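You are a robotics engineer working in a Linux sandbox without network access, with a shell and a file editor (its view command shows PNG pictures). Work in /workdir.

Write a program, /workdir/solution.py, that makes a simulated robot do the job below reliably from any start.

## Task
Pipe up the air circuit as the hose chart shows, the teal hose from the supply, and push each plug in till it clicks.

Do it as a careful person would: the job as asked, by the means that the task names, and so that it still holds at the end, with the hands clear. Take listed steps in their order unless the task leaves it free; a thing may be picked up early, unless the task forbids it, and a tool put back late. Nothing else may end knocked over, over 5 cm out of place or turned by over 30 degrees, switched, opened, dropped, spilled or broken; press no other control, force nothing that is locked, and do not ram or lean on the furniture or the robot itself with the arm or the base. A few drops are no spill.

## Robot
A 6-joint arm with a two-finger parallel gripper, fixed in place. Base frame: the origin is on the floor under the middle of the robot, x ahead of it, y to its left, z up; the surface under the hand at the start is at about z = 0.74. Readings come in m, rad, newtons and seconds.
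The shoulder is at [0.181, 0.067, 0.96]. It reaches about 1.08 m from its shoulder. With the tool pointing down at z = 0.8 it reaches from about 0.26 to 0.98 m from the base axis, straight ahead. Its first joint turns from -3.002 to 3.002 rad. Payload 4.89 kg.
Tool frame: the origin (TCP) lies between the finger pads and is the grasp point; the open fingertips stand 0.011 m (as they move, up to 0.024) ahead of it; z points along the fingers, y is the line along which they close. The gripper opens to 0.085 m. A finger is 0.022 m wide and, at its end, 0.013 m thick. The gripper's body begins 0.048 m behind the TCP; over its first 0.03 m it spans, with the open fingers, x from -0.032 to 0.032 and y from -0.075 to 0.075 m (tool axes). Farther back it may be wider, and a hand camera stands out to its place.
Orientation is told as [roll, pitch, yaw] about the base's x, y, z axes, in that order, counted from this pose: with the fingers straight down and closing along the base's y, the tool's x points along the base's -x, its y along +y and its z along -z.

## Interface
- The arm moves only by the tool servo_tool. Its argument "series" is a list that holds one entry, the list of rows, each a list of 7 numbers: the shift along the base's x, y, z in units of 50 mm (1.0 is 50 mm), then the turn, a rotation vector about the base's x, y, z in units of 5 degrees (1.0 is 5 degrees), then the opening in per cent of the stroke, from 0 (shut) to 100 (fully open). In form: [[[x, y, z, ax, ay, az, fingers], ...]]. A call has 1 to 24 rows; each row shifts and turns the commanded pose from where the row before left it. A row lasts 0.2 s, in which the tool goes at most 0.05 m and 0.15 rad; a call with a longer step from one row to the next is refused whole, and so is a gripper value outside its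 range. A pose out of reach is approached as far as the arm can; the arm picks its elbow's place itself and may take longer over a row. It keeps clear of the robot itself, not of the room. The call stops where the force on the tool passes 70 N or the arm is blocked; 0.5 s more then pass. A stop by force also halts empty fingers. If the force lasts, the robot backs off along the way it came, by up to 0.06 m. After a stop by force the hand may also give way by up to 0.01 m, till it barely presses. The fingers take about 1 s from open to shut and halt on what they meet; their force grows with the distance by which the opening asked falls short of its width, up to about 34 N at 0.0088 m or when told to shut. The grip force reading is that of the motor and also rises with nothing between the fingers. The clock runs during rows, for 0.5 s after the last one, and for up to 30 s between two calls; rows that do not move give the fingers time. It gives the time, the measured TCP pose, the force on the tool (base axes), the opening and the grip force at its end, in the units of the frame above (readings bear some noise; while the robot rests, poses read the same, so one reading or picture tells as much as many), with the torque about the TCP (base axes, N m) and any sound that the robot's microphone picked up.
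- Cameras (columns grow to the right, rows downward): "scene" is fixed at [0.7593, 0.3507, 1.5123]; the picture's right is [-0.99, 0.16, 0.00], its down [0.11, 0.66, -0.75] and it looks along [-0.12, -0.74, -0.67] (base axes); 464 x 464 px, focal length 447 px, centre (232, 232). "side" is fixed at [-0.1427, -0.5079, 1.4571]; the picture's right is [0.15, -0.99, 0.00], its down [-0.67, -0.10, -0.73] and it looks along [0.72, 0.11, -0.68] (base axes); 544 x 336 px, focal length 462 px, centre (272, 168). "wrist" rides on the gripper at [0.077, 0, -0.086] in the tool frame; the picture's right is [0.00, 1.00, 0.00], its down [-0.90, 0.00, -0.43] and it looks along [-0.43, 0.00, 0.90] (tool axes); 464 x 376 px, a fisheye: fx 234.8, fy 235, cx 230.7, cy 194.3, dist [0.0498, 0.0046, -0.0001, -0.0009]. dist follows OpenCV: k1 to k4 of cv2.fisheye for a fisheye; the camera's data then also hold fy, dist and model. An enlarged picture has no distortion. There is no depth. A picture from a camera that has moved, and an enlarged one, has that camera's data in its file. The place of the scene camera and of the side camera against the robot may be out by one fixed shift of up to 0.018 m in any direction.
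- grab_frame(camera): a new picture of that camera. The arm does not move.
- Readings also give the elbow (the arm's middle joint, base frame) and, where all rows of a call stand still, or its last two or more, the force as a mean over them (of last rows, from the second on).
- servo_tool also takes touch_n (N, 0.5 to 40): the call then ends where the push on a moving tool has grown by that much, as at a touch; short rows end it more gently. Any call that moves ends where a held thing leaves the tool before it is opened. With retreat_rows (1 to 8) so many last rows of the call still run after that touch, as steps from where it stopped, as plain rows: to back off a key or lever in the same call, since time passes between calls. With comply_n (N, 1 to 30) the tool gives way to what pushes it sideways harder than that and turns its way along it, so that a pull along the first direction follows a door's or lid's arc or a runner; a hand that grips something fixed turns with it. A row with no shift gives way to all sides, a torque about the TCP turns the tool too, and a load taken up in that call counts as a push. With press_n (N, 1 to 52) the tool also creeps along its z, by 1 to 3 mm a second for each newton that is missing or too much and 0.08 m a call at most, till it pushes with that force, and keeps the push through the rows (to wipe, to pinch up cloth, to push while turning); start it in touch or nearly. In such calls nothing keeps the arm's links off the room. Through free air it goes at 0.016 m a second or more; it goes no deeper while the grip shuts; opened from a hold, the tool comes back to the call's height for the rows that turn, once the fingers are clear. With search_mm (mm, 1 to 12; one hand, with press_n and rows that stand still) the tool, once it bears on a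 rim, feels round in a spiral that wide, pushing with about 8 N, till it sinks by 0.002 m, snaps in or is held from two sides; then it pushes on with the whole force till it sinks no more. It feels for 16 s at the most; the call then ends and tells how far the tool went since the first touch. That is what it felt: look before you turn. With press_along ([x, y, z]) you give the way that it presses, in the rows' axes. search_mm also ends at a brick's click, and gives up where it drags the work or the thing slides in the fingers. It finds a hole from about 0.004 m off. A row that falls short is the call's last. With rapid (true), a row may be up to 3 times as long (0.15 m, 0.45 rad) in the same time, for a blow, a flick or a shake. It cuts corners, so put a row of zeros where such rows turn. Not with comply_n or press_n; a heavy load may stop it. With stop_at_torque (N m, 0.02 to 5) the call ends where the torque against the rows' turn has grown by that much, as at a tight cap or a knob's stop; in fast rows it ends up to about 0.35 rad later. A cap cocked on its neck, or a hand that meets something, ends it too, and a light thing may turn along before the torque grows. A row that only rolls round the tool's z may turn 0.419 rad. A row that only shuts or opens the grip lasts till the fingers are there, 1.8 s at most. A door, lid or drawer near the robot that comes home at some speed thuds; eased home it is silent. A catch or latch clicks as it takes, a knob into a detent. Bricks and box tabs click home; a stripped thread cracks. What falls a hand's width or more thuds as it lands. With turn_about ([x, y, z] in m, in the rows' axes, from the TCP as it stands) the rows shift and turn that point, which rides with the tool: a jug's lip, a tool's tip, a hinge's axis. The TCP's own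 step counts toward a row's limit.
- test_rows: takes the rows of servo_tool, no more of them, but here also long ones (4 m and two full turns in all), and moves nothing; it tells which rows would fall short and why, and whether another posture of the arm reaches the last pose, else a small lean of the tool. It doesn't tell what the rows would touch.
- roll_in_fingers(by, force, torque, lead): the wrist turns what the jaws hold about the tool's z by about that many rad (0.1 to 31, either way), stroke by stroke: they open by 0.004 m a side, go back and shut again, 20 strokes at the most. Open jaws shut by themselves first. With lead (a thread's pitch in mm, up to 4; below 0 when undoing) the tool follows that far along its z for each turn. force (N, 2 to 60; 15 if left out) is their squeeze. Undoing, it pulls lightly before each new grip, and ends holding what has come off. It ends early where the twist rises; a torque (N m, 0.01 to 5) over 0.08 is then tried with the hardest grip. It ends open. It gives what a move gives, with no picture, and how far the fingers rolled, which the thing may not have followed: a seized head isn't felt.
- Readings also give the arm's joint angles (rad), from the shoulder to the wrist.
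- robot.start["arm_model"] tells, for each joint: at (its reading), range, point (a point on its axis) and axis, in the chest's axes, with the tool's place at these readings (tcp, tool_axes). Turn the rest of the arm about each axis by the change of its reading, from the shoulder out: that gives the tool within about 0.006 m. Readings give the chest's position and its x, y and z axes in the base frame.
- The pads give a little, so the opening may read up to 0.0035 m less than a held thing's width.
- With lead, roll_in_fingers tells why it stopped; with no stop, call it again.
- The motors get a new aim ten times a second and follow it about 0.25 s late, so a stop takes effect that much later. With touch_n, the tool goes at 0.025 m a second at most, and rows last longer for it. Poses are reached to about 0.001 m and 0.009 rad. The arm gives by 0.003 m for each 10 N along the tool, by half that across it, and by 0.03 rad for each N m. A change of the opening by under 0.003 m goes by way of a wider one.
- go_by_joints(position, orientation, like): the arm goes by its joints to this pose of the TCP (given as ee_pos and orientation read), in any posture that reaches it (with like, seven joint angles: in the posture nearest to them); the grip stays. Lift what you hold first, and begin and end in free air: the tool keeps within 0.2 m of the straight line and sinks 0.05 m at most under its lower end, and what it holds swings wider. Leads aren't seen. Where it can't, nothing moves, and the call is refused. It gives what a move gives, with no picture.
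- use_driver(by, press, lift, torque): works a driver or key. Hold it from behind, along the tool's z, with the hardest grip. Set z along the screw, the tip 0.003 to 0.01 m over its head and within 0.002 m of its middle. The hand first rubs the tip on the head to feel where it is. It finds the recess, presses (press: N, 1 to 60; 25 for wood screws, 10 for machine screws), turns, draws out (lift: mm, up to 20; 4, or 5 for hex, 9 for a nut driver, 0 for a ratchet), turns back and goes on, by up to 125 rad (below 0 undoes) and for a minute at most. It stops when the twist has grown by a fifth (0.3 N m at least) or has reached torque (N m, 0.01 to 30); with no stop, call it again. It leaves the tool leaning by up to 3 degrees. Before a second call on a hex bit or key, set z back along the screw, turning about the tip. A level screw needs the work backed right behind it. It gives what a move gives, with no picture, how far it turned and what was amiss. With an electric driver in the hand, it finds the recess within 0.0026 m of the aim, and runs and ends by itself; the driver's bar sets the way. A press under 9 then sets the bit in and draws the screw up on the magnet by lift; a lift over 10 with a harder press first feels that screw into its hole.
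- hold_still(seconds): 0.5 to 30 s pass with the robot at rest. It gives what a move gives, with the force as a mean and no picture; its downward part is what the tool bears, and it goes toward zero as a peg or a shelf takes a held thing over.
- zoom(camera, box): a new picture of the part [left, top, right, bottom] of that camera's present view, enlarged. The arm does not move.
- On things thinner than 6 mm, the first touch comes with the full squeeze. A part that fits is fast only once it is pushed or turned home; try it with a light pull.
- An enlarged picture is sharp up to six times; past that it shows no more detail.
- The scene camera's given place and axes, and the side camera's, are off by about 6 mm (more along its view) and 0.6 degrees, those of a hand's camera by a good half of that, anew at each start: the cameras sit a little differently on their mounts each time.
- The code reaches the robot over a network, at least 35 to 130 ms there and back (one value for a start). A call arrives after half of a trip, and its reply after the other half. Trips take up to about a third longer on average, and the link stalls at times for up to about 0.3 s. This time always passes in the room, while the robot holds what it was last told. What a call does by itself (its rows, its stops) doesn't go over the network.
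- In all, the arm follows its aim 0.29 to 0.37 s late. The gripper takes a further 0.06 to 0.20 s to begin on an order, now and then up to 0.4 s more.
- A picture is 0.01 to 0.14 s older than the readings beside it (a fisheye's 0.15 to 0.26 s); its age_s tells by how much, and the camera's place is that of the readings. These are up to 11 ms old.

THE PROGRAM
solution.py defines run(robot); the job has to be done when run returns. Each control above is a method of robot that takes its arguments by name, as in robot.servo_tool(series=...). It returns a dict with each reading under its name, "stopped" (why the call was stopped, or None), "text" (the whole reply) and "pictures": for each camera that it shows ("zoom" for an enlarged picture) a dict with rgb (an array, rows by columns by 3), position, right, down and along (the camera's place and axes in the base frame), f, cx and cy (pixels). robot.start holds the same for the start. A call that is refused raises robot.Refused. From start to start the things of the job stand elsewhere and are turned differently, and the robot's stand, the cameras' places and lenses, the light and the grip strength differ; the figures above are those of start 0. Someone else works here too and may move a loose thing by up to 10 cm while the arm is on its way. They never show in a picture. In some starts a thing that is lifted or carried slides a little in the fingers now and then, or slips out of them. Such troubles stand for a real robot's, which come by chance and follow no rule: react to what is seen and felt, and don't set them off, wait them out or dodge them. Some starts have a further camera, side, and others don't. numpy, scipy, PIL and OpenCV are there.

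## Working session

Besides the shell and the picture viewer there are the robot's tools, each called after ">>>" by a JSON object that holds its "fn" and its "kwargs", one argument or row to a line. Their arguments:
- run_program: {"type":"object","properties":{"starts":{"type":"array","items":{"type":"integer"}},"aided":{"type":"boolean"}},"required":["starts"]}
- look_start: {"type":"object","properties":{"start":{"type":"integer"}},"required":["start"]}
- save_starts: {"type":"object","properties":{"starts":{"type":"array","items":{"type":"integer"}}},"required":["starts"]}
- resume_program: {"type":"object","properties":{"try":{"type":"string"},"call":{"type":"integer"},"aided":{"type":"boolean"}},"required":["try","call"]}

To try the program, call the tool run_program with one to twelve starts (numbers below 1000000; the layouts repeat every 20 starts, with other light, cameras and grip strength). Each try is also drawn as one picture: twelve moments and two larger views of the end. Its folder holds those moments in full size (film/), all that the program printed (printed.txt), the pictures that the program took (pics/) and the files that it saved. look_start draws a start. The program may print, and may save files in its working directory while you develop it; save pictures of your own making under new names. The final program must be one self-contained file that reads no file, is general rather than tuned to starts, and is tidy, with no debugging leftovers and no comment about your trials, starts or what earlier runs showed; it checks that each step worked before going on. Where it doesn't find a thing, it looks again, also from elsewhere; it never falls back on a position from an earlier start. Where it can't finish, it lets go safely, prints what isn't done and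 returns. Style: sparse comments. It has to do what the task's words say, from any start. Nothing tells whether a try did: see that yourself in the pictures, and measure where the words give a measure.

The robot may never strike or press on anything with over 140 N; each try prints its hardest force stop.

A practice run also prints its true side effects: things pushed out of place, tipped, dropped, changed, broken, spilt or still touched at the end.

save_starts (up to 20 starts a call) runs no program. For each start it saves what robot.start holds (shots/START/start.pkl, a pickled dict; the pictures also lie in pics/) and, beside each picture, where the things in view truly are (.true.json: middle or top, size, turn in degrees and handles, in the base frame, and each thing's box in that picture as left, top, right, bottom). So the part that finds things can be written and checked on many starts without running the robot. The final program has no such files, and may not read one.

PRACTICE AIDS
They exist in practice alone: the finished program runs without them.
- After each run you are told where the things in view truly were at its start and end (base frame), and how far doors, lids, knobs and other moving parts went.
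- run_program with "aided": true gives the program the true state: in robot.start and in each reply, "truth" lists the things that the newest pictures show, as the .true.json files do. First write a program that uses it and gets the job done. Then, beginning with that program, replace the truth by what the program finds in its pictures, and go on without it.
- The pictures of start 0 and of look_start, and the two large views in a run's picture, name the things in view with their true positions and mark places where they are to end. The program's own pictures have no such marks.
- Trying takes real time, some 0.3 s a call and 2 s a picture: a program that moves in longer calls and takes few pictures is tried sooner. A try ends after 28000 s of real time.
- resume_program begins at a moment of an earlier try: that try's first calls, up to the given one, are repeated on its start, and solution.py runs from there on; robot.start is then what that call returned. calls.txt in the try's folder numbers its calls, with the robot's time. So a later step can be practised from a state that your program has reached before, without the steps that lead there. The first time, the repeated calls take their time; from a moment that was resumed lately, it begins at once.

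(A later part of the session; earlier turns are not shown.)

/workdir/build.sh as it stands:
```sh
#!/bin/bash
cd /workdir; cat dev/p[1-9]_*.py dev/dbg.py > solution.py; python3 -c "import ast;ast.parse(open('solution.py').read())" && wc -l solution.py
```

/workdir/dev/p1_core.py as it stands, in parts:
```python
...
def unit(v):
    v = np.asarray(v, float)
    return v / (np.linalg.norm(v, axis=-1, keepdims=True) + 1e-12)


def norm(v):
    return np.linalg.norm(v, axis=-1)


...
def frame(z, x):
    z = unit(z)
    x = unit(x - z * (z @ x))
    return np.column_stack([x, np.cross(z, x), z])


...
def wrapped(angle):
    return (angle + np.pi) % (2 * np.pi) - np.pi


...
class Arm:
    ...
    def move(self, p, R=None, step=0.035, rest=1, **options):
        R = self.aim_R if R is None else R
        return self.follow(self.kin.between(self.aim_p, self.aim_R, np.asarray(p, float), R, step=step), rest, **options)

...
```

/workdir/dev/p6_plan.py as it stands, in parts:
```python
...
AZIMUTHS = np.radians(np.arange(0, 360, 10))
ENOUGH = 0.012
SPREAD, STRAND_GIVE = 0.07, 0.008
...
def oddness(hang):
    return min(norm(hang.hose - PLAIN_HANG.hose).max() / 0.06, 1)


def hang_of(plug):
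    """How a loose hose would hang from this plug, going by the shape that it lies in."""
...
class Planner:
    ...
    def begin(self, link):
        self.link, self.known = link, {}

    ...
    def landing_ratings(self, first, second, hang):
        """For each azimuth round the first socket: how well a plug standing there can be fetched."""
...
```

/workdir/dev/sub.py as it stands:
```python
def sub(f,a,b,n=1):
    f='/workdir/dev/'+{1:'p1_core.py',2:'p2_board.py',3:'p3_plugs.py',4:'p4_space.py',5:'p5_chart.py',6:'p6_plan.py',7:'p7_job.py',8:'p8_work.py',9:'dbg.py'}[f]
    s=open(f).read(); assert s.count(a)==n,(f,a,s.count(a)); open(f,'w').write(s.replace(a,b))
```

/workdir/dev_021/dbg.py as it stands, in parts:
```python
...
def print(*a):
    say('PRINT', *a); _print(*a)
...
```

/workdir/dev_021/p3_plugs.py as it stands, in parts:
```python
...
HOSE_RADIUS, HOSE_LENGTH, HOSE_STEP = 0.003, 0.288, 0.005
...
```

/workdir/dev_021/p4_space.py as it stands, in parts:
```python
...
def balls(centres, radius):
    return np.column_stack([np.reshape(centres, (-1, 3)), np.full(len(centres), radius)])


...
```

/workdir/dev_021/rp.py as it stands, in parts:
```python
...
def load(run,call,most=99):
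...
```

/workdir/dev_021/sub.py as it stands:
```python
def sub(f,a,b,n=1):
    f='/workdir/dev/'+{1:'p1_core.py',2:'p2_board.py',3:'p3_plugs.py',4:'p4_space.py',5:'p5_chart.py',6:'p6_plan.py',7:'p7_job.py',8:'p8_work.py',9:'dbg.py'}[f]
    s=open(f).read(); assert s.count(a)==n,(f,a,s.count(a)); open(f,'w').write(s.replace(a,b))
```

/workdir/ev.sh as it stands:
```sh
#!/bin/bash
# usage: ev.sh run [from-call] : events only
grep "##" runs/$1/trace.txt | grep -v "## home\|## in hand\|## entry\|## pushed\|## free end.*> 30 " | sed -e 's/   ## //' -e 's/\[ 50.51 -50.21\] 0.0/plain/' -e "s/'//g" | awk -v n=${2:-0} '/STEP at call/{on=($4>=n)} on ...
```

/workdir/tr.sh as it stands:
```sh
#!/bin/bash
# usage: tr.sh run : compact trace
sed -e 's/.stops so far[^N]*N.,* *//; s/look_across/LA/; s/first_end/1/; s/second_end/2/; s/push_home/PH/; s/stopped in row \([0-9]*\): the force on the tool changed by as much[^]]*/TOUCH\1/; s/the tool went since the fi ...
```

>>> {"fn": "run_program", "kwargs": {
  "starts": [57,77,20,21,24,25,29,30],
  "aided": false
}}

```text
start 57: the program ran to its end; ended at 1004 s after 361 calls; force stops 0; side effects: none; picture: runs/023_start57/film.png
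truly, at the start (base frame, m): teal hose middle [0.689, -0.127, 0.744]; hose plug middle [0.621, -0.085, 0.747], turned -122.0 degrees; hose plug middle [0.589, -0.136, 0.747], turned -122.0 degrees; yellow hose middle [0.921, -0.068, 0.744]; hose plug middle [0.845, -0.01, 0.747], turned -109.0 degrees; hose plug middle [0.825, -0.067, 0.747], turned -109.0 degrees; yellow hose middle [0.448, -0.349, 0.751]; hose plug middle [0.417, -0.31, 0.747], turned -98.0 degrees; hose plug middle [0.409, -0.369, 0.747], turned -97.0 degrees; yellow hose middle [0.437, -0.722, 0.744]; hose plug middle [0.392, -0.638, 0.747], turned -134.0 degrees; hose plug middle [0.351, -0.681, 0.747], turned -134.0 degrees
truly, at the end (base frame, m): teal hose middle [0.659, -0.246, 0.9]; hose plug middle [0.643, -0.282, 0.822], turned -87.0 degrees; hose plug middle [0.707, -0.219, 0.822], turned -130.0 degrees; yellow hose middle [0.695, -0.308, 0.904]; hose plug middle [0.767, -0.286, 0.822], turned -160.0 degrees; hose plug middle [0.612, -0.315, 0.822], turned -66.0 degrees; yellow hose middle [0.584, -0.385, 0.863]; hose plug middle [0.594, -0.458, 0.822], turned 160.0 degrees; hose plug middle [0.58, -0.347, 0.822], turned 107.0 degrees; yellow hose middle [0.69, -0.363, 0.912]; hose plug middle [0.665, -0.389, 0.821], turned 57.0 degrees; hose plug middle [0.717, -0.336, 0.822], turned -60.0 degrees
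Setback: the fingers met something on their way in
Setback: the fingers met something on their way in
Setback: the fingers met something on their way in
Setback: the fingers do not hold a plug
All hoses are plugged in as the chart shows.
real 1531 s, cpu 308 s, pics 83, seated 8

start 77: the program ran to its end; ended at 1580 s after 518 calls; force stops 0; side effects: none; picture: runs/023_start77/film.png
truly, at the start (base frame, m): teal hose middle [0.689, -0.127, 0.744]; hose plug middle [0.621, -0.085, 0.747], turned -122.0 degrees; hose plug middle [0.589, -0.136, 0.747], turned -122.0 degrees; yellow hose middle [0.921, -0.068, 0.744]; hose plug middle [0.845, -0.01, 0.747], turned -109.0 degrees; hose plug middle [0.825, -0.067, 0.747], turned -109.0 degrees; yellow hose middle [0.448, -0.349, 0.751]; hose plug middle [0.417, -0.31, 0.747], turned -98.0 degrees; hose plug middle [0.409, -0.369, 0.747], turned -97.0 degrees; yellow hose middle [0.437, -0.722, 0.744]; hose plug middle [0.392, -0.638, 0.747], turned -134.0 degrees; hose plug middle [0.351, -0.681, 0.747], turned -134.0 degrees
truly, at the end (base frame, m): teal hose middle [0.683, -0.281, 0.898]; hose plug middle [0.644, -0.283, 0.822], turned 152.0 degrees; hose plug middle [0.707, -0.219, 0.822], turned 87.0 degrees; yellow hose middle [0.69, -0.306, 0.905]; hose plug middle [0.767, -0.286, 0.822], turned 160.0 degrees; hose plug middle [0.612, -0.314, 0.822], turned -166.0 degrees; yellow hose middle [0.584, -0.496, 0.851]; hose plug middle [0.594, -0.46, 0.825], turned -105.0 degrees; hose plug middle [0.582, -0.503, 0.796], turned -129.0 degrees; yellow hose middle [0.69, -0.363, 0.911]; hose plug middle [0.665, -0.389, 0.822], turned 37.0 degrees; hose plug middle [0.718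, -0.336, 0.822], turned -60.0 degrees; hose chart middle [0.87, -0.501, 0.873], turned -155.0 degrees
Setback: the fingers met something on their way in
Setback: the fingers met something on their way in
Setback: the fingers do not hold a plug
Setback: the fingers met something on their way in
Setback: the fingers met something on their way in
Setback: the move was cut short (stopped in row 4: the force on the tool changed by as much as was asked)
Setback: the move was cut short (stopped in row 2: the force on the tool changed by as much as was asked)
Setback: the move was cut short (stopped in row 1: the force on the tool changed by as much as was asked)
Setback: the move was cut short (stopped in row 2: the force on the tool changed by as much as was asked)
Setback: the move was cut short (stopped in row 2: the force on the tool changed by as much as was asked)
Setback: the move was cut short (stopped in row 1: the force on the tool changed by as much as was asked)
Setback: the move was cut short (stopped in row 1: the force on the tool changed by as much as was asked)
Setback: the fingers do not hold a plug
Setback: the move was cut short (stopped in row 2: the force on the tool changed by as much as was asked)
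Setback: the move was cut short (stopped in row 2: the force on the tool changed by as much as was asked)
Not done: the yellow hose from B to PULL.
real 2126 s, cpu 539 s, pics 122, seated 7

start 20: the program ran to its end; ended at 729 s after 273 calls; force stops 0; side effects: none; picture: runs/023_start20/film.png
truly, at the start (base frame, m): teal hose middle [0.762, -0.182, 0.745]; hose plug middle [0.731, -0.105, 0.747], turned -155.0 degrees; hose plug middle [0.676, -0.13, 0.747], turned -155.0 degrees; yellow hose middle [0.992, -0.245, 0.744]; hose plug middle [1.011, -0.151, 0.747], turned -173.0 degrees; hose plug middle [0.951, -0.158, 0.747], turned -173.0 degrees; yellow hose middle [0.401, -0.573, 0.744]; hose plug middle [0.395, -0.478, 0.747], turned -158.0 degrees; hose plug middle [0.339, -0.5, 0.747], turned -158.0 degrees; yellow hose middle [0.447, -0.791, 0.744]; hose plug middle [0.414, -0.701, 0.747], turned -141.0 degrees; hose plug middle [0.367, -0.739, 0.747], turned -141.0 degrees
truly, at the end (base frame, m): teal hose middle [0.7, -0.28, 0.901]; hose plug middle [0.679, -0.317, 0.822], turned -76.0 degrees; hose plug middle [0.742, -0.254, 0.822], turned -131.0 degrees; yellow hose middle [0.628, -0.436, 0.91]; hose plug middle [0.616, -0.382, 0.822], turned -87.0 degrees; hose plug middle [0.629, -0.495, 0.822], turned -33.0 degrees; yellow hose middle [0.727, -0.398, 0.912]; hose plug middle [0.753, -0.371, 0.822], turned -129.0 degrees; hose plug middle [0.7, -0.423, 0.822], turned -169.0 degrees; yellow hose middle [0.73, -0.343, 0.904]; hose plug middle [0.803, -0.321, 0.822], turned -154.0 degrees; hose plug middle [0.648, -0.35, 0.822], turned -64.0 degrees
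All hoses are plugged in as the chart shows.
real 1010 s, cpu 179 s, pics 59, seated 8

start 21: the program ran to its end; ended at 695 s after 256 calls; force stops 0; side effects: none; picture: runs/023_start21/film.png
truly, at the start (base frame, m): teal hose middle [0.606, -0.093, 0.744]; hose plug middle [0.557, -0.038, 0.747], turned -145.0 degrees; hose plug middle [0.508, -0.072, 0.747], turned -145.0 degrees; yellow hose middle [0.802, -0.13, 0.744]; hose plug middle [0.782, -0.036, 0.747], turned -150.0 degrees; hose plug middle [0.73, -0.066, 0.747], turned -150.0 degrees; yellow hose middle [0.286, -0.425, 0.744]; hose plug middle [0.22, -0.355, 0.747], turned -119.0 degrees; hose plug middle [0.192, -0.408, 0.747], turned -119.0 degrees; yellow hose middle [0.315, -0.566, 0.744]; hose plug middle [0.241, -0.505, 0.747], turned -111.0 degrees; hose plug middle [0.219, -0.561, 0.747], turned -111.0 degrees
truly, at the end (base frame, m): teal hose middle [0.538, -0.207, 0.897]; hose plug middle [0.537, -0.247, 0.822], turned 10.0 degrees; hose plug middle [0.601, -0.184, 0.822], turned -94.0 degrees; yellow hose middle [0.486, -0.371, 0.908]; hose plug middle [0.488, -0.424, 0.822], turned 82.0 degrees; hose plug middle [0.474, -0.312, 0.822], turned -44.0 degrees; yellow hose middle [0.584, -0.328, 0.911]; hose plug middle [0.558, -0.354, 0.822], turned 19.0 degrees; hose plug middle [0.611, -0.301, 0.822], turned -71.0 degrees; yellow hose middle [0.587, -0.271, 0.903]; hose plug middle [0.506, -0.279, 0.822], turned 151.0 degrees; hose plug middle [0.661, -0.251, 0.822], turned 31.0 degrees; hose chart middle [0.66, -0.532, 0.873], turned -125.0 degrees
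All hoses are plugged in as the chart shows.
real 954 s, cpu 168 s, pics 55, seated 8

start 24: the program ran to its end; ended at 567 s after 224 calls; force stops 0; side effects: none; picture: runs/023_start24/film.png
truly, at the start (base frame, m): teal hose middle [0.736, -0.158, 0.744]; hose plug middle [0.667, -0.091, 0.747], turned -116.0 degrees; hose plug middle [0.641, -0.145, 0.747], turned -116.0 degrees; yellow hose middle [0.853, -0.348, 0.744]; hose plug middle [0.828, -0.256, 0.747], turned -146.0 degrees; hose plug middle [0.778, -0.289, 0.747], turned -146.0 degrees; yellow hose middle [0.364, -0.548, 0.745]; hose plug middle [0.296, -0.479, 0.748], turned -118.0 degrees; hose plug middle [0.27, -0.535, 0.747], turned -117.0 degrees; yellow hose middle [0.405, -0.753, 0.744]; hose plug middle [0.342, -0.681, 0.747], turned -121.0 degrees; hose plug middle [0.311, -0.733, 0.747], turned -121.0 degrees
truly, at the end (base frame, m): teal hose middle [0.605, -0.324, 0.911]; hose plug middle [0.637, -0.29, 0.822], turned 160.0 degrees; hose plug middle [0.573, -0.353, 0.822], turned -165.0 degrees; yellow hose middle [0.522, -0.471, 0.91]; hose plug middle [0.509, -0.417, 0.822], turned -70.0 degrees; hose plug middle [0.524, -0.53, 0.822], turned -33.0 degrees; yellow hose middle [0.618, -0.433, 0.911]; hose plug middle [0.594, -0.459, 0.822], turned 32.0 degrees; hose plug middle [0.647, -0.407, 0.822], turned -71.0 degrees; yellow hose middle [0.623, -0.379, 0.902]; hose plug middle [0.541, -0.385, 0.822], turned 161.0 degrees; hose plug middle [0.696, -0.357, 0.822], turned 38.0 degrees
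All hoses are plugged in as the chart shows.
real 820 s, cpu 130 s, pics 49, seated 8

start 25: the program ran to its end; ended at 570 s after 226 calls; force stops 0; side effects: none; picture: runs/023_start25/film.png
truly, at the start (base frame, m): teal hose middle [0.684, -0.192, 0.744]; hose plug middle [0.652, -0.105, 0.747], turned -141.0 degrees; hose plug middle [0.602, -0.139, 0.747], turned -140.0 degrees; yellow hose middle [0.868, -0.262, 0.744]; hose plug middle [0.802, -0.193, 0.747], turned -118.0 degrees; hose plug middle [0.773, -0.246, 0.747], turned -118.0 degrees; yellow hose middle [0.307, -0.602, 0.744]; hose plug middle [0.262, -0.518, 0.747], turned -133.0 degrees; hose plug middle [0.221, -0.561, 0.747], turned -133.0 degrees; yellow hose middle [0.326, -0.726, 0.744]; hose plug middle [0.278, -0.644, 0.747], turned -131.0 degrees; hose plug middle [0.238, -0.689, 0.747], turned -131.0 degrees
truly, at the end (base frame, m): teal hose middle [0.605, -0.324, 0.911]; hose plug middle [0.636, -0.29, 0.822], turned 159.0 degrees; hose plug middle [0.572, -0.353, 0.822], turned -155.0 degrees; yellow hose middle [0.521, -0.471, 0.91]; hose plug middle [0.509, -0.417, 0.822], turned -84.0 degrees; hose plug middle [0.523, -0.53, 0.822], turned -31.0 degrees; yellow hose middle [0.622, -0.434, 0.912]; hose plug middle [0.647, -0.406, 0.822], turned -125.0 degrees; hose plug middle [0.594, -0.459, 0.822], turned -171.0 degrees; yellow hose middle [0.624, -0.377, 0.904]; hose plug middle [0.696, -0.357, 0.822], turned -147.0 degrees; hose plug middle [0.541, -0.385, 0.822], turned -71.0 degrees; hose chart middle [0.772, -0.647, 0.873], turned -144.0 degrees
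All hoses are plugged in as the chart shows.
real 817 s, cpu 129 s, pics 50, seated 8

start 29: the program ran to its end; ended at 587 s after 228 calls; force stops 0; side effects: none; picture: runs/023_start29/film.png
truly, at the start (base frame, m): teal hose middle [0.808, -0.061, 0.744]; hose plug middle [0.784, 0.032, 0.747], turned -147.0 degrees; hose plug middle [0.734, -0.001, 0.747], turned -147.0 degrees; yellow hose middle [0.918, 0.006, 0.744]; hose plug middle [0.868, 0.087, 0.747], turned -130.0 degrees; hose plug middle [0.829, 0.041, 0.747], turned -130.0 degrees; yellow hose middle [0.443, -0.44, 0.744]; hose plug middle [0.401, -0.354, 0.747], turned -135.0 degrees; hose plug middle [0.358, -0.396, 0.747], turned -135.0 degrees; yellow hose middle [0.416, -0.567, 0.744]; hose plug middle [0.344, -0.504, 0.747], turned -113.0 degrees; hose plug middle [0.321, -0.559, 0.747], turned -113.0 degrees
truly, at the end (base frame, m): teal hose middle [0.71, -0.216, 0.911]; hose plug middle [0.743, -0.184, 0.822], turned 168.0 degrees; hose plug middle [0.679, -0.247, 0.822], turned 155.0 degrees; yellow hose middle [0.625, -0.365, 0.91]; hose plug middle [0.615, -0.311, 0.822], turned -60.0 degrees; hose plug middle [0.629, -0.424, 0.822], turned -23.0 degrees; yellow hose middle [0.725, -0.327, 0.911]; hose plug middle [0.7, -0.353, 0.822], turned 41.0 degrees; hose plug middle [0.753, -0.3, 0.822], turned -70.0 degrees; yellow hose middle [0.73, -0.272, 0.904]; hose plug middle [0.802, -0.251, 0.822], turned -148.0 degrees; hose plug middle [0.648, -0.279, 0.822], turned -61.0 degrees; hose chart middle [0.802, -0.6, 0.873], turned -141.0 degrees
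All hoses are plugged in as the chart shows.
real 820 s, cpu 127 s, pics 50, seated 8

start 30: the program ran to its end; ended at 758 s after 267 calls; force stops 0; side effects: none; picture: runs/023_start30/film.png
truly, at the start (base frame, m): teal hose middle [0.697, -0.049, 0.744]; hose plug middle [0.693, 0.047, 0.747], turned -159.0 degrees; hose plug middle [0.637, 0.025, 0.747], turned -159.0 degrees; yellow hose middle [0.904, 0.0, 0.744]; hose plug middle [0.824, 0.053, 0.747], turned -105.0 degrees; hose plug middle [0.808, -0.005, 0.747], turned -105.0 degrees; yellow hose middle [0.395, -0.491, 0.748]; hose plug middle [0.341, -0.409, 0.747], turned -117.0 degrees; hose plug middle [0.313, -0.462, 0.747], turned -117.0 degrees; yellow hose middle [0.453, -0.604, 0.744]; hose plug middle [0.444, -0.504, 0.747], turned -137.0 degrees; hose plug middle [0.401, -0.545, 0.747], turned -136.0 degrees
truly, at the end (base frame, m): teal hose middle [0.604, -0.184, 0.91]; hose plug middle [0.637, -0.149, 0.822], turned 130.0 degrees; hose plug middle [0.572, -0.212, 0.822], turned -179.0 degrees; yellow hose middle [0.52, -0.336, 0.907]; hose plug middle [0.523, -0.389, 0.822], turned 64.0 degrees; hose plug middle [0.509, -0.276, 0.822], turned -50.0 degrees; yellow hose middle [0.602, -0.296, 0.907]; hose plug middle [0.647, -0.265, 0.822], turned 111.0 degrees; hose plug middle [0.594, -0.318, 0.822], turned -152.0 degrees; yellow hose middle [0.619, -0.212, 0.897]; hose plug middle [0.541, -0.244, 0.822], turned 174.0 degrees; hose plug middle [0.696, -0.215, 0.822], turned 71.0 degrees
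Setback: the plug is no longer where it was
All hoses are plugged in as the chart shows.
real 1104 s, cpu 225 s, pics 62, seated 8
```

```bash
cd /workdir; for r in 57 77; do echo == $r; ./ev.sh 023_start$r 100 170 | grep -v "^scan\|^free end.*s0\.[0-8]\|^locate\|^search" | awk '/first AIR|first P /{exit} 1' | head -62; done; grep -h "off aim" runs/023_*/trace.txt | head
```

```text
== 57
STEP at call 119 [OUT, PUSH, A, IN]
rated <y [-180.3 101.1 -65. ] [-0.56 0.83 0. ] s1.03 m> [ 43.46 -33.22] 1 -1.0
rated <y [-132.3 137.6 -65. ] [-0.55 0.84 0. ] s1.05 m> [ 44.8 -26.51] 1 -1.0
stage 0.0056 <y [-180.6 102. -65. ] [-0.61 0.79 0. ] s1.06 m> <y [-180.6 102. -65. ] [-0.61 0.79 0. ] s1.06 m> <held [ 2.6 21.9] t68.0 s0.00> [-400.32 28.9 -45.13]
take <y [-180.6 102. -65. ] [-0.61 0.79 0. ] s1.06 m> <y [-180.8 102. -65. ] [-0.61 0.79 0. ] s1.06> 0.96
way in [-0. -0. -1.]
PRINT Setback: the fingers met something on their way in
STEP at call 133 [OUT, PUSH, A, IN]
rated <y [-133.6 139.3 -65. ] [-0.64 0.77 0. ] s1.05 m> [ 50.56 -34.42] 1 -0.0186
rated <y [-188.6 94.9 -65. ] [-0.71 0.7 0. ] s0.97 m> [ 48.87 -31.91] 1 -1.0
rated <y [-132.6 137.7 -65. ] [-0.65 0.76 0. ] s1.21 m> [ 50.42 -34.86] 1 -0.0234
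chose -0.0234 <y [-132.6 137.7 -65. ] [-0.65 0.76 0. ] s1.21 m> <held [-2.5 21.1] t58.0 s0.00> 90.0
take <y [-132.6 137.7 -65. ] [-0.65 0.76 0. ] s1.21 m> <y [-133. 137.9 -65. ] [-0.62 0.79 0. ] s1.37> 1.28
way in [ 0. -0. -1.]
PRINT Setback: the fingers met something on their way in
STEP at call 146 [OUT, PUSH, A, IN]
rated <y [-133.4 139.7 -65. ] [-0.62 0.78 0. ] s1.00 m> [ 49.53 -39.66] 1 -0.0392
rated <y [-194.8 99.5 -65. ] [-0.83 0.55 0. ] s0.87 m> [ 48.57 -16.89] 1 -0.0116
rated <y [-188.8 95.2 -65. ] [-0.8 0.61 0. ] s1.03 m> [ 48.52 -19.43] 1 -1.0
stage 0.0011 <y [-134.4 138.6 -65. ] [-0.63 0.78 0. ] s1.13> <y [-134.4 138.6 -65. ] [-0.63 0.78 0. ] s1.13> <held [-10.1 22.4] t105.0 s0.00> [-310.72 120.43 -45.47]
take <y [-134.4 138.6 -65. ] [-0.63 0.78 0. ] s1.13> <y [-133.6 139.2 -65. ] [-0.59 0.81 0. ] s1.23> 1.17
way in [ 0. -0. -1.]
STEP at call 169 [OUT, PUSH, A, IN]
rated <y [-299.2 107.6 -65. ] [-0.64 0.77 0. ] s1.13 m> [ 53.58 -30.13] 1 -0.0155
rated <y [-353.6 53.1 -65. ] [-0.81 0.59 0. ] s0.96 m> [ 49.97 -34.05] 1 -0.0007
stage 0.0107 <y [-298.6 107.4 -65. ] [-0.64 0.77 0. ] s1.29> <y [-298.6 107.4 -65. ] [-0.64 0.77 0. ] s1.29> <held [ 2.2 21. ] t120.0 s0.00> [-359.08 -9.01 -45.22]
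take <y [-298.6 107.4 -65. ] [-0.64 0.77 0. ] s1.29> <y [-298.6 107.4 -65. ] [-0.64 0.77 0. ] s1.28> 0.9
way in [-0. -0. -1.]
STEP at call 191 [OUT, PUSH, A, IN]
rated <y [-351.8 -20.9 -65. ] [-0.69 0.72 0. ] s1.02 m> [ 48.97 -31.12] 1 -0.0034
rated <y [-400.6 -74.1 -65. ] [-0.77 0.64 0. ] s0.95 m> [ 49.23 -33.43] 1 -0.0054
rated <y [-352.2 -20. -65. ] [-0.69 0.73 0. ] s1.13 m> [ 49.03 -30.88] 1 -0.0174
chose -0.0174 <y [-352.2 -20. -65. ] [-0.69 0.73 0. ] s1.13 m> <held [-4.6 20.3] t48.0 s0.00> 90.0
take <y [-352.2 -20. -65. ] [-0.69 0.73 0. ] s1.13 m> <y [-351.8 -22.1 -65. ] [-0.67 0.74 0. ] s1.30> 1.31
way in [ 0.85 0. -0.52]
PRINT Setback: the fingers met something on their way in
STEP at call 205 [OUT, PUSH, A, IN]
rated <y [-350.4 -30.5 -65. ] [-0.72 0.7 0. ] s1.03 m> [ 45.04 -34.55] 1 -0.0315
rated <y [-402.9 -70.9 -65. ] [-0.77 0.63 0. ] s0.88 m> [ 45.4 -24.84] 1 -0.0098
rated <y [-397.5 -75.4 -65.4] [-0.7 0.63 -0.34] s1.05 m> [ 36.43 -15.35] 1 -0.0303
chose -0.0303 <y [-397.5 -75.4 -65.4] [-0.7 0.63 -0.34] s1.05 m> <held [-3.1 21.1] t58.0 s0.00> -156.45
take <y [-397.5 -75.4 -65.4] [-0.7 0.63 -0.34] s1.05 m> <y [-399.3 -74.5 -63.7] [-0.76 0.63 -0.14] s1.15> 1.18
way in [ 0.75 0. -0.66]
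hangs [-33.4 -14.56 -15.35] [-39.64 -40.34 -17.01] [-0.3 -0.1 -0.95] 1.53
first B -95.15 -141.63
PRINT Setback: the fingers do not hold a plug
STEP at call 245 [OUT, PUSH, A, IN]
rated <y [-21.7 10.2 -1. ] [-0.94 -0.25 0.24] s1.03 m> [ 35.55 -28.06] 1 -1.0
rated <y [-36.6 49.7 -32.3] [-0.95 -0.3 0.14] s1.05 m> [ 40.43 -28.3 ] 1 0.0032
rated <y [-37.7 49. -31.8] [-0.94 -0.29 0.2 ] s1.03 m> [ 40.83 -28.76] 1 -0.0135
chose -0.0135 <y [-37.7 49. -31.8] [-0.94 -0.29 0.2 ] s1.03 m> <held [-4.6 20.3] t48.0 s0.00> 69.24
take <y [-37.7 49. -31.8] [-0.94 -0.29 0.2 ] s1.03 m> <y [-38.5 48.7 -33.3] [-0.93 -0.32 0.18] s1.01> 1.06
way in [-0. -0. -1.]
hangs [ 14.47 38.18 -28.76] [ 14.47 38.18 -28.76] [-0.07 0.21 -0.98] 0.0
first PULL 24.85 69.24
STEP at call 280 [OUT, PUSH, A, IN, PULL]
onward 0.0 42
regrip 0.027 42 -58.74 <held [-7.4 19.8] t40.0 s0.00>
take <y [-139.4 -47.8 -13.8] [ 0.19 -0.21 -0.96] s1.35> <y [-139.2 -48.3 -13.5] [ 0.21 -0.21 -0.96] s1.42> 1.46
way in [ 0. -0. -1.]
second B 0.0247 4.85 16
STEP at call 305 [OUT, PUSH, A, IN, PULL, B]
== 77
STEP at call 122 [OUT, PUSH, IN, A]
rated <y [-181. 101.8 -65. ] [-0.57 0.82 0. ] s1.03 m> [ 42.54 -31.93] 1 -1.0
rated <y [-133.2 138.5 -65. ] [-0.55 0.84 0. ] s1.05 m> [ 43.92 -26.68] 1 -1.0
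stage 0.0056 <y [-180.2 102.5 -65. ] [-0.62 0.78 0. ] s1.02 m> <y [-180.2 102.5 -65. ] [-0.62 0.78 0. ] s1.02 m> <held [ 2.6 21.9] t68.0 s0.00> [-382.16 13.08 -45.13]
take <y [-180.2 102.5 -65. ] [-0.62 0.78 0. ] s1.02 m> <y [-180. 102.7 -65. ] [-0.62 0.79 0. ] s1.04> 1.02
way in [-0. -0. -1.]
PRINT Setback: the fingers met something on their way in
STEP at call 137 [OUT, PUSH, IN, A]
rated <y [-132.1 142. -65. ] [-0.66 0.75 0. ] s1.11 m> [ 49.66 -33.65] 1 -0.0203
rated <y [-184.5 97.6 -65. ] [-0.71 0.71 0. ] s1.02 m> [ 46.84 -32.34] 1 -0.0045
rated <y [-185.4 99.1 -63.3] [-0.69 0.72 -0.03] s1.08 m> [ 46.66 -32.97] 1 -0.0133
chose -0.0133 <y [-185.4 99.1 -63.3] [-0.69 0.72 -0.03] s1.08 m> <held [-2.5 21.1] t58.0 s0.00> -93.35
take <y [-185.4 99.1 -63.3] [-0.69 0.72 -0.03] s1.08 m> <y [-184.1 98.9 -63.4] [-0.74 0.67 0.05] s1.21> 1.23
way in [ 0.53 0. -0.85]
PRINT Setback: the fingers met something on their way in
STEP at call 151 [OUT, PUSH, IN, A]
rated <y [-134.1 147.6 -65. ] [-0.65 0.76 0. ] s1.21 m> [ 50.41 -30.5 ] 1 -0.003
rated <y [-185.7 98.4 -65. ] [-0.7 0.71 0. ] s1.10 m> [ 45.71 -35.38] 1 -0.0094
rated <y [-133.5 147.3 -65. ] [-0.68 0.73 0. ] s1.26 m> [ 50.02 -32.5 ] 1 -0.0025
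chose -0.0025 <y [-133.5 147.3 -65. ] [-0.68 0.73 0. ] s1.26 m> <held [-2.5 21.1] t58.0 s0.00> 90.0
take <y [-133.5 147.3 -65. ] [-0.68 0.73 0. ] s1.26 m> <y [-133.7 146.9 -65. ] [-0.67 0.74 0. ] s1.41> 1.49
way in [ 0.53 0. -0.85]
hangs [ -0. 50.02 -32.5 ] [ -7.26 59.21 -22.01] [-0.03 0.28 -0.96] 1.51
first PULL -34.9 95.24
off aim [ 0.0005 0.0008 -0.0058] [-0.0139 -0.0091 0.0021]
off aim [-0.0003 0.0001 -0.0064] [-0.0099 -0.0095 0.0016]
STEP at call 185 [OUT, PUSH, IN, A, PULL]
onward 0.0 0
onward 0.008 42
regrip 0.0132 42 -93.52 <held [ 4.3 26.7] t40.0 s0.00>
take <y [-159.9 -108.4 -12.6] [ 0.23 0.16 -0.96] s1.23> <y [-159.9 -108.2 -12.8] [ 0.24 0.15 -0.96] s1.32> 1.32
way in [ 0. -0. -1.]
PRINT Setback: the fingers do not hold a plug
STEP at call 200 [OUT, PUSH, IN, A, PULL]
onward 0.0 6
regrip 0.003 6 3.31 <held [10.9 25.3] t68.0 s0.00>
take <y [-159.4 -107.9 -14.3] [ 0.31 0.25 -0.92] s1.17> <y [-160.2 -108.1 -13.7] [ 0.29 0.24 -0.93] s1.28> 1.37
way in [-0. 0. -1.]
PRINT Setback: the fingers met something on their way in
STEP at call 220 [OUT, PUSH, IN, A, PULL]
free end <y [-159.4 -107.9 -14.3] [ 0.31 0.25 -0.92] s1.17> <y [-158.9 -111.1 -13. ] [ 0.27 0.24 -0.93] s1.19> 10.66 [1.19 0.75 1.41] True
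onward 0.0 3
regrip 0.0026 3 0.92 <held [10.8 25.9] t58.0 s0.00>
take <y [-158.9 -111.1 -13. ] [ 0.27 0.24 -0.93] s1.19> <y [-158.5 -111.6 -13.3] [ 0.27 0.24 -0.93] s1.31> 1.27
way in [-0. -0. -1.]
PRINT Setback: the fingers met something on their way in
STEP at call 235 [OUT, PUSH, IN, A, PULL]
rated <t [169.7 152. -65. ] [-0.23 0.97 0. ] s1.19 m> [ 0.62 -36.51] 1 -1.0
rated <t [111.3 139.4 -65. ] [-0.22 0.98 0. ] s1.21 m> [ 67.75 -85.04] 1 0.0083
stage 0.0205 <t [110.3 138.7 -65. ] [-0.28 0.96 0. ] s1.28 m> <t [110.3 138.7 -65. ] [-0.28 0.96 0. ] s1.28 m> <held [ 2.6 21.9] t68.0 s0.00> [268.34 63.1 -45.13]
take <t [110.3 138.7 -65. ] [-0.28 0.96 0. ] s1.28 m> <t [110.8 139.2 -65. ] [-0.24 0.97 0. ] s1.35> 1.43
way in [-0. 0. -1.]
STEP at call 255 [OUT, PUSH, IN, A, PULL]
rated <t [264.6 74.1 -65. ] [-0.3 0.95 0. ] s1.18 m> [ 82.53 -105.71] 1 0.0181
rated <t [376.7 110.6 -65. ] [0.23 0.97 0. ] s1.25 m> [ 22.58 -26.88] 1 0.0227
rated <t [377.3 110.2 -65. ] [0.22 0.97 0. ] s1.32 m> [ 23.39 -26.94] 1 0.0126
chose 0.0126 <t [377.3 110.2 -65. ] [0.22 0.97 0. ] s1.32 m> <held [-5.4 19.8] t40.0 s0.00> 90.0
take <t [377.3 110.2 -65. ] [0.22 0.97 0. ] s1.32 m> <t [377. 110.5 -65. ] [0.23 0.97 0. ] s1.45> 1.47
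way in [ 0. -0. -1.]
hangs [ 0. 23.39 -26.94] [ 0. 23.39 -26.94] [ 0.29 0.17 -0.94] 0.0
   ## off aim [0.0023 0.0049 0.002 ] [-0.003 -0.0023 0.0002]
   ## off aim [ 0.0001 0.0004 -0.0102] [ 0.0049 0.0082 -0.0016]
   ## off aim [ 0.0022 -0.0009 -0.0109] [-0.0063 -0.0033 0.009 ]
   ## off aim [ 0.0008 -0.0003 -0.0105] [-0.0009 -0.0004 0.0062]
   ## off aim [ 0.0006 0.0003 -0.011 ] [-0.0072 -0.0015 -0.0019]
   ## off aim [ 0.0006 0.0003 -0.0109] [-0.0072 -0.0015 -0.0019]
   ## off aim [ 0.0005 -0.0005 -0.0115] [-0.009 0.0088 -0.0075]
   ## off aim [-0.0001 0.0001 -0.0112] [-0.0087 0.0022 -0.0032]
   ## off aim [-0.0001 0.0001 -0.0113] [-0.0087 0.0022 -0.0032]
   ## off aim [-0.0011 0.0001 -0.0115] [-0.003 -0.0121 0.0006]
```

```bash
cd /workdir; grep -c "off aim" runs/023_*/trace.txt; for r in 20 77; do ./tr.sh 023_start$r | grep -B5 -A3 -m1 "off aim" | cut -c1-250; echo; done; ./tr.sh 023_start57 | grep -B4 -A2 "off aim" | cut -c1-220 | head -30
```

```text
runs/023_start20/trace.txt:0
runs/023_start21/trace.txt:1
runs/023_start24/trace.txt:0
runs/023_start25/trace.txt:0
runs/023_start29/trace.txt:0
runs/023_start30/trace.txt:11
runs/023_start57/trace.txt:0
runs/023_start77/trace.txt:3

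   ## pushed [-4.71 -0.26 0.89] [-0.55 -0.35 8.39] []
177 t506.5 1/PH p[0.5734,-0.4549,0.8311] o[0.077,-1.162,-0.309] F[-0.16,-1.12,9.21] w0.0149  
178   picture 40 1/PH/look_in_hand
   ## in hand <held [-4.5 22.3] t58.6 s1.84> <held [-8.7 23. ] t60.5 s1.36> 2.14
179 t509.3 1/PH p[0.5739,-0.4541,0.847] o[0.098,-1.156,-0.33] F[0.4,-0.2,-0.2] w0.0149  
   ## off aim [ 0.0005 0.0008 -0.0058] [-0.0139 -0.0091 0.0021]
180 t511.0 1/PH/line_up p[0.57,-0.4552,0.8472] o[0.016,-1.044,-0.19] F[-0.16,0.05,-0.72] w0.0149  
   ## off aim [-0.0003 0.0001 -0.0064] [-0.0099 -0.0095 0.0016]
181   picture 41 1/PH/line_up/look_in_hand
```

```bash
cd /workdir; ./tr.sh 023_start77 | awk '/## first PULL/{on=1} /STEP at call 185/{on=0} on' | grep -v picture | cut -c1-230; echo;  ./tr.sh 023_start30 | grep -B7 -A6 -m1 "off aim" | cut -c1-250; ./tr.sh 023_start30 | grep -B1 "off aim" | tail -3 | cut -c1-200
```

```text
   ## first PULL -34.9 95.24
170 t476.3 1/travel p[0.5757,-0.4557,0.9093] o[0.004,-1.023,-0.18] F[-0.05,-0.35,-0.26] w0.0149  
171 t478.8 1/PH/line_up p[0.5745,-0.4559,0.8571] o[0.004,-1.023,-0.18] F[0.08,-0.12,-0.42] w0.0149  
   ## in hand <held [-4.6 22.2] t58.6 s1.58> <held [-4.5 22.3] t58.6 s1.84> 1.58
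173 t481.1 1/PH/line_up p[0.5722,-0.456,0.8517] o[0.004,-1.023,-0.18] F[0.03,-0.04,-0.35] w0.0149  
174 t482.5 1/PH/line_up p[0.5735,-0.4554,0.8508] o[0.004,-1.023,-0.18] F[0.09,0.19,-0.24] w0.0149  
175 t485.1 1/PH/line_up p[0.5727,-0.4556,0.8406] o[-0.009,-1.026,-0.166] F[-0.5,1.0,-2.9] w0.0149 ['t6'] ["TOUCH8]
   ## entry [ 0.47 -0.17 7.07] [-0.5 1. -2.9]
176 t505.0 1/PH p[0.5733,-0.4548,0.8309] o[0.072,-1.169,-0.304] F[-0.55,-0.35,8.39] w0.0149 ['p22','s4'] ['went: [0.0005,0.0007,-0.0075]']
   ## pushed [-4.71 -0.26 0.89] [-0.55 -0.35 8.39] []
177 t506.5 1/PH p[0.5734,-0.4549,0.8311] o[0.077,-1.162,-0.309] F[-0.16,-1.12,9.21] w0.0149  
   ## in hand <held [-4.5 22.3] t58.6 s1.84> <held [-8.7 23. ] t60.5 s1.36> 2.14
179 t509.3 1/PH p[0.5739,-0.4541,0.847] o[0.098,-1.156,-0.33] F[0.4,-0.2,-0.2] w0.0149  
   ## off aim [ 0.0005 0.0008 -0.0058] [-0.0139 -0.0091 0.0021]
180 t511.0 1/PH/line_up p[0.57,-0.4552,0.8472] o[0.016,-1.044,-0.19] F[-0.16,0.05,-0.72] w0.0149  
   ## off aim [-0.0003 0.0001 -0.0064] [-0.0099 -0.0095 0.0016]
   ## in hand <held [-8.7 23. ] t60.5 s1.36> <held [-8.7 23.6] t60.2 s1.60> 3.43
182 t514.1 1/PH/line_up p[0.5704,-0.4554,0.8439] o[0.011,-1.051,-0.185] F[1.0,0.3,0.8] w0.0149 ['t6'] ["TOUCH7]
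   ## entry [-0.61 0.03 13.96] [1. 0.3 0.8]
183 t523.8 1/PH p[0.5716,-0.4556,0.8279] o[0.008,-1.183,-0.175] F[-0.55,0.05,9.16] w0.0149 ['p22','s4'] ['went: [0.0009,0.0,-0.0155]','heard: snap','stopped in row 3: sank]
   ## pushed [-5.61 -0.26 1.51] [-0.55 0.05 9.16] ['heard: snap']
184 t525.3 1/PH/back_off p[0.5716,-0.4555,0.8279] o[0.008,-1.183,-0.175] F[0.14,-0.08,0.16] w0.0243  
185 t527.1 1/PH/back_off p[0.537,-0.4506,0.8627] o[0.007,-1.183,-0.175] F[0.0,-0.6,0.5] w0.0243  

132 t393.7 2/PH p[0.7087,-0.2163,0.8437] o[0.047,-0.703,2.927] F[0.14,0.02,-5.39] w0.0147  
133   picture 33 2/PH/look_in_hand
   ## in hand <held [-0.1 19.3] t40.2 s1.69> <held [-0.7 19.2] t41.6 s1.53> 2.1
134 t396.7 2/PH p[0.709,-0.2168,0.8396] o[0.049,-0.717,2.927] F[-2.35,1.33,17.85] w0.0147 ['p24'] ['heard: snap']
   ## pushed [-0.1 -1.1 0.35] [-2.35 1.33 17.85] ['heard: snap']
135 t399.0 2/PH/back_off p[0.709,-0.2168,0.8397] o[0.045,-0.716,2.928] F[-0.11,0.0,-0.16] w0.0235  
136 t400.7 2/PH/back_off p[0.7416,-0.2212,0.8672] o[0.049,-0.707,2.927] F[0.2,-0.6,0.3] w0.0235  
   ## off aim [ 0.0001 0.0004 -0.0102] [ 0.0049 0.0082 -0.0016]
   ## STEP at call 136 ['OUT','PUSH','A','IN']
   ## rated <y [358.7 -21. -65. ] [-0.52 0.86 0. ] s1.28 m> [ 50.51 -50.21] 0.0 0.0155
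   ## rated <y [410.5 9.2 -65. ] [-0.49 0.87 0. ] s1.31 m> [ 50.51 -50.21] 0.0 -1.0
   ## route 0.0009
137 t414.5 1/locate/LA/travel p[0.8382,0.0507,0.8261] o[-0.902,-0.562,-0.569] F[-0.4,-0.4,0.4] w0.0235  
   ## off aim [ 0.0022 -0.0009 -0.0109] [-0.0063 -0.0033 0.009 ]
   ## off aim [-0.0005 0.0002 -0.0101] [-0.0032 -0.0121 0.0003]
151 t452.6 1/move_hose/take/reach_in p[0.8325,0.0515,0.7745] o[-0.003,0.178,-0.253] F[0.1,-0.1,-0.15] w0.0238  
   ## off aim [-0.001 0.0003 -0.0107] [-0.0012 -0.0161 -0. ]
```

```bash
cd /workdir/dev && python3 - <<'EOF'
from sub import sub
sub(1, '''        if cut or "press_n" in options or norm(self.p - self.aim_p) > 0.015:
            self.aim_p, self.aim_R = self.p, self.R
''', '''        if cut or "press_n" in options or norm(self.p - self.aim_p) > 0.004 + ARM_GIVE * norm(self.force):
            self.aim_p, self.aim_R = self.p - ARM_GIVE * self.force * (not cut), self.R
''')
sub(1, "STROKE = 0.085\n", "STROKE = 0.085\nARM_GIVE = 0.0006\n")
sub(1, "> 0.005 or norm(rotvec_to", "> 0.004 or norm(rotvec_to")
sub(6, '''        """Where to bring the open fingers in from: from behind them, or where that would graze something, from beside or ahead."""
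        wrist = frame(plug.way, -R[:, 2])[:, 0]
        ways = np.array([-R[:, 2], wrist, unit(wrist + 0.3 * plug.way)])
''', '''        """Where to bring the open fingers in from. A lying plug is best met from ahead, so that no finger lands on its hose."""
        wrist = frame(plug.way, -R[:, 2])[:, 0]
        ways = np.array([-R[:, 2], wrist, unit(wrist + plug.way)])
        costs = [0.005, 0.004, 0] if abs(plug.way[2]) < 0.4 and plug.way @ R[:, 2] > 0 else [0, 0.002, 0.004]
''')
sub(6, "np.minimum(gaps, 0.012) - [0, 0.002, 0.002])]", "np.minimum(gaps, ENOUGH) - costs)]")
sub(6, "d - 0.012 * abs(s - 0.7) - abs(along))", "d - 0.012 * abs(s - 0.7) + min(along, 0))")
sub(8, "(0, 0.003, 0.004)[min(self.moves, 2)]", "(0, 0.003, 0.004)[min(int(self.moves), 2)]")
sub(8, "-0.5 if self.moves else 0.007", "-0.5 if self.moves >= 1 else 0.007")
sub(8, "        self.moves += 1\n", "        self.moves += 0.5\n")
sub(8, '''        arm.move(p, R, step=0.005, rest=0, touch_n=3)
        self.taken_at = None
''', '''        arm.move(p, R, step=0.005, rest=0, touch_n=3)
        self.taken_at, self.moves = None, self.moves + 0.5
''')
sub(6, "balls(plug.hose[8:], HOSE_RADIUS)])):", "balls(plug.hose[8:], HOSE_RADIUS - STRAND_GIVE * oddness(hang))])):")
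EOF
cd ..; ./build.sh; cat > dev/t35.py <<'EOF'
from rp import *
job=load('023_start77',151,9); job.moves=1
job.plan.begin(job.links[2])
plug=[p for p in job.loose if p.colour=='yellow'][0]; hang=hang_of(plug); print(fmt(plug),hang.centre,hang.way)
for a,b in (('B','PULL'),('PULL','B')):
    r=job.plan.landing_ratings(a,b,hang)
    order=np.argsort(wrapped(AZIMUTHS-job.board.yaw)%(2*np.pi))
    print(a,' '.join('%d:%.0f'%(np.degrees((AZIMUTHS[k]-job.board.yaw)%(2*np.pi)),1000*r[k]) for k in order))
EOF
python3 dev/t35.py
```

```text
2049 solution.pyTraceback (most recent call last):
  File "/workdir/dev/t35.py", line 4, in <module>
    plug=[p for p in job.loose if p.colour=='yellow'][0]; hang=hang_of(plug); print(fmt(plug),hang.centre,hang.way)
         ~~~~~~~~~~~~~~~~~~~~~~~~~~~~~~~~~~~~~~~~~~~~^^^
IndexError: list index out of range
```

```bash
cd /workdir; sed -i 's/^plug=\[p/job.loose_plugs("yellow"); plug=[p/' dev/t35.py; python3 dev/t35.py | cut -c1-400
```

```text
   ## scan <y [-134.1 147.6 -65. ] [-0.65 0.76 0. ] s1.21 m> <y [-185.7 98.4 -65. ] [-0.7 0.71 0. ] s1.10 m> <t [169.7 152. -65. ] [-0.23 0.97 0. ] s1.19 m> <t [111.3 139.4 -65. ] [-0.22 0.98 0. ] s1.21 m>
<y [-134.1  147.6  -65. ] [-0.65  0.76  0.  ] s1.21 m> [ 0.0504  0.     -0.0305] [-0.4155  0.     -0.9096]
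B 4:-19 14:-14 24:-14 34:-8 44:-2 54:3 64:7 74:8 84:8 94:8 104:7 114:6 124:3 134:-2 144:-8 154:-14 164:-15 174:-15 184:-16 194:-18 204:-19 214:-15 224:-13 234:-13 244:-10 254:-13 264:-14 274:-23 284:-14 294:-18 304:-21 314:-20 324:-17 334:-19 344:-18 354:-19
PULL 4:-17 14:-18 24:-12 34:-12 44:-7 54:-4 64:-4 74:-4 84:-6 94:-2 104:3 114:3 124:1 134:-1 144:-6 154:-12 164:-16 174:-17 184:-17 194:-16 204:-12 214:-8 224:-5 234:-2 244:-3 254:-4 264:-4 274:-4 284:-4 294:-4 304:-4 314:-7 324:-12 334:-12 344:-18 354:-17
```

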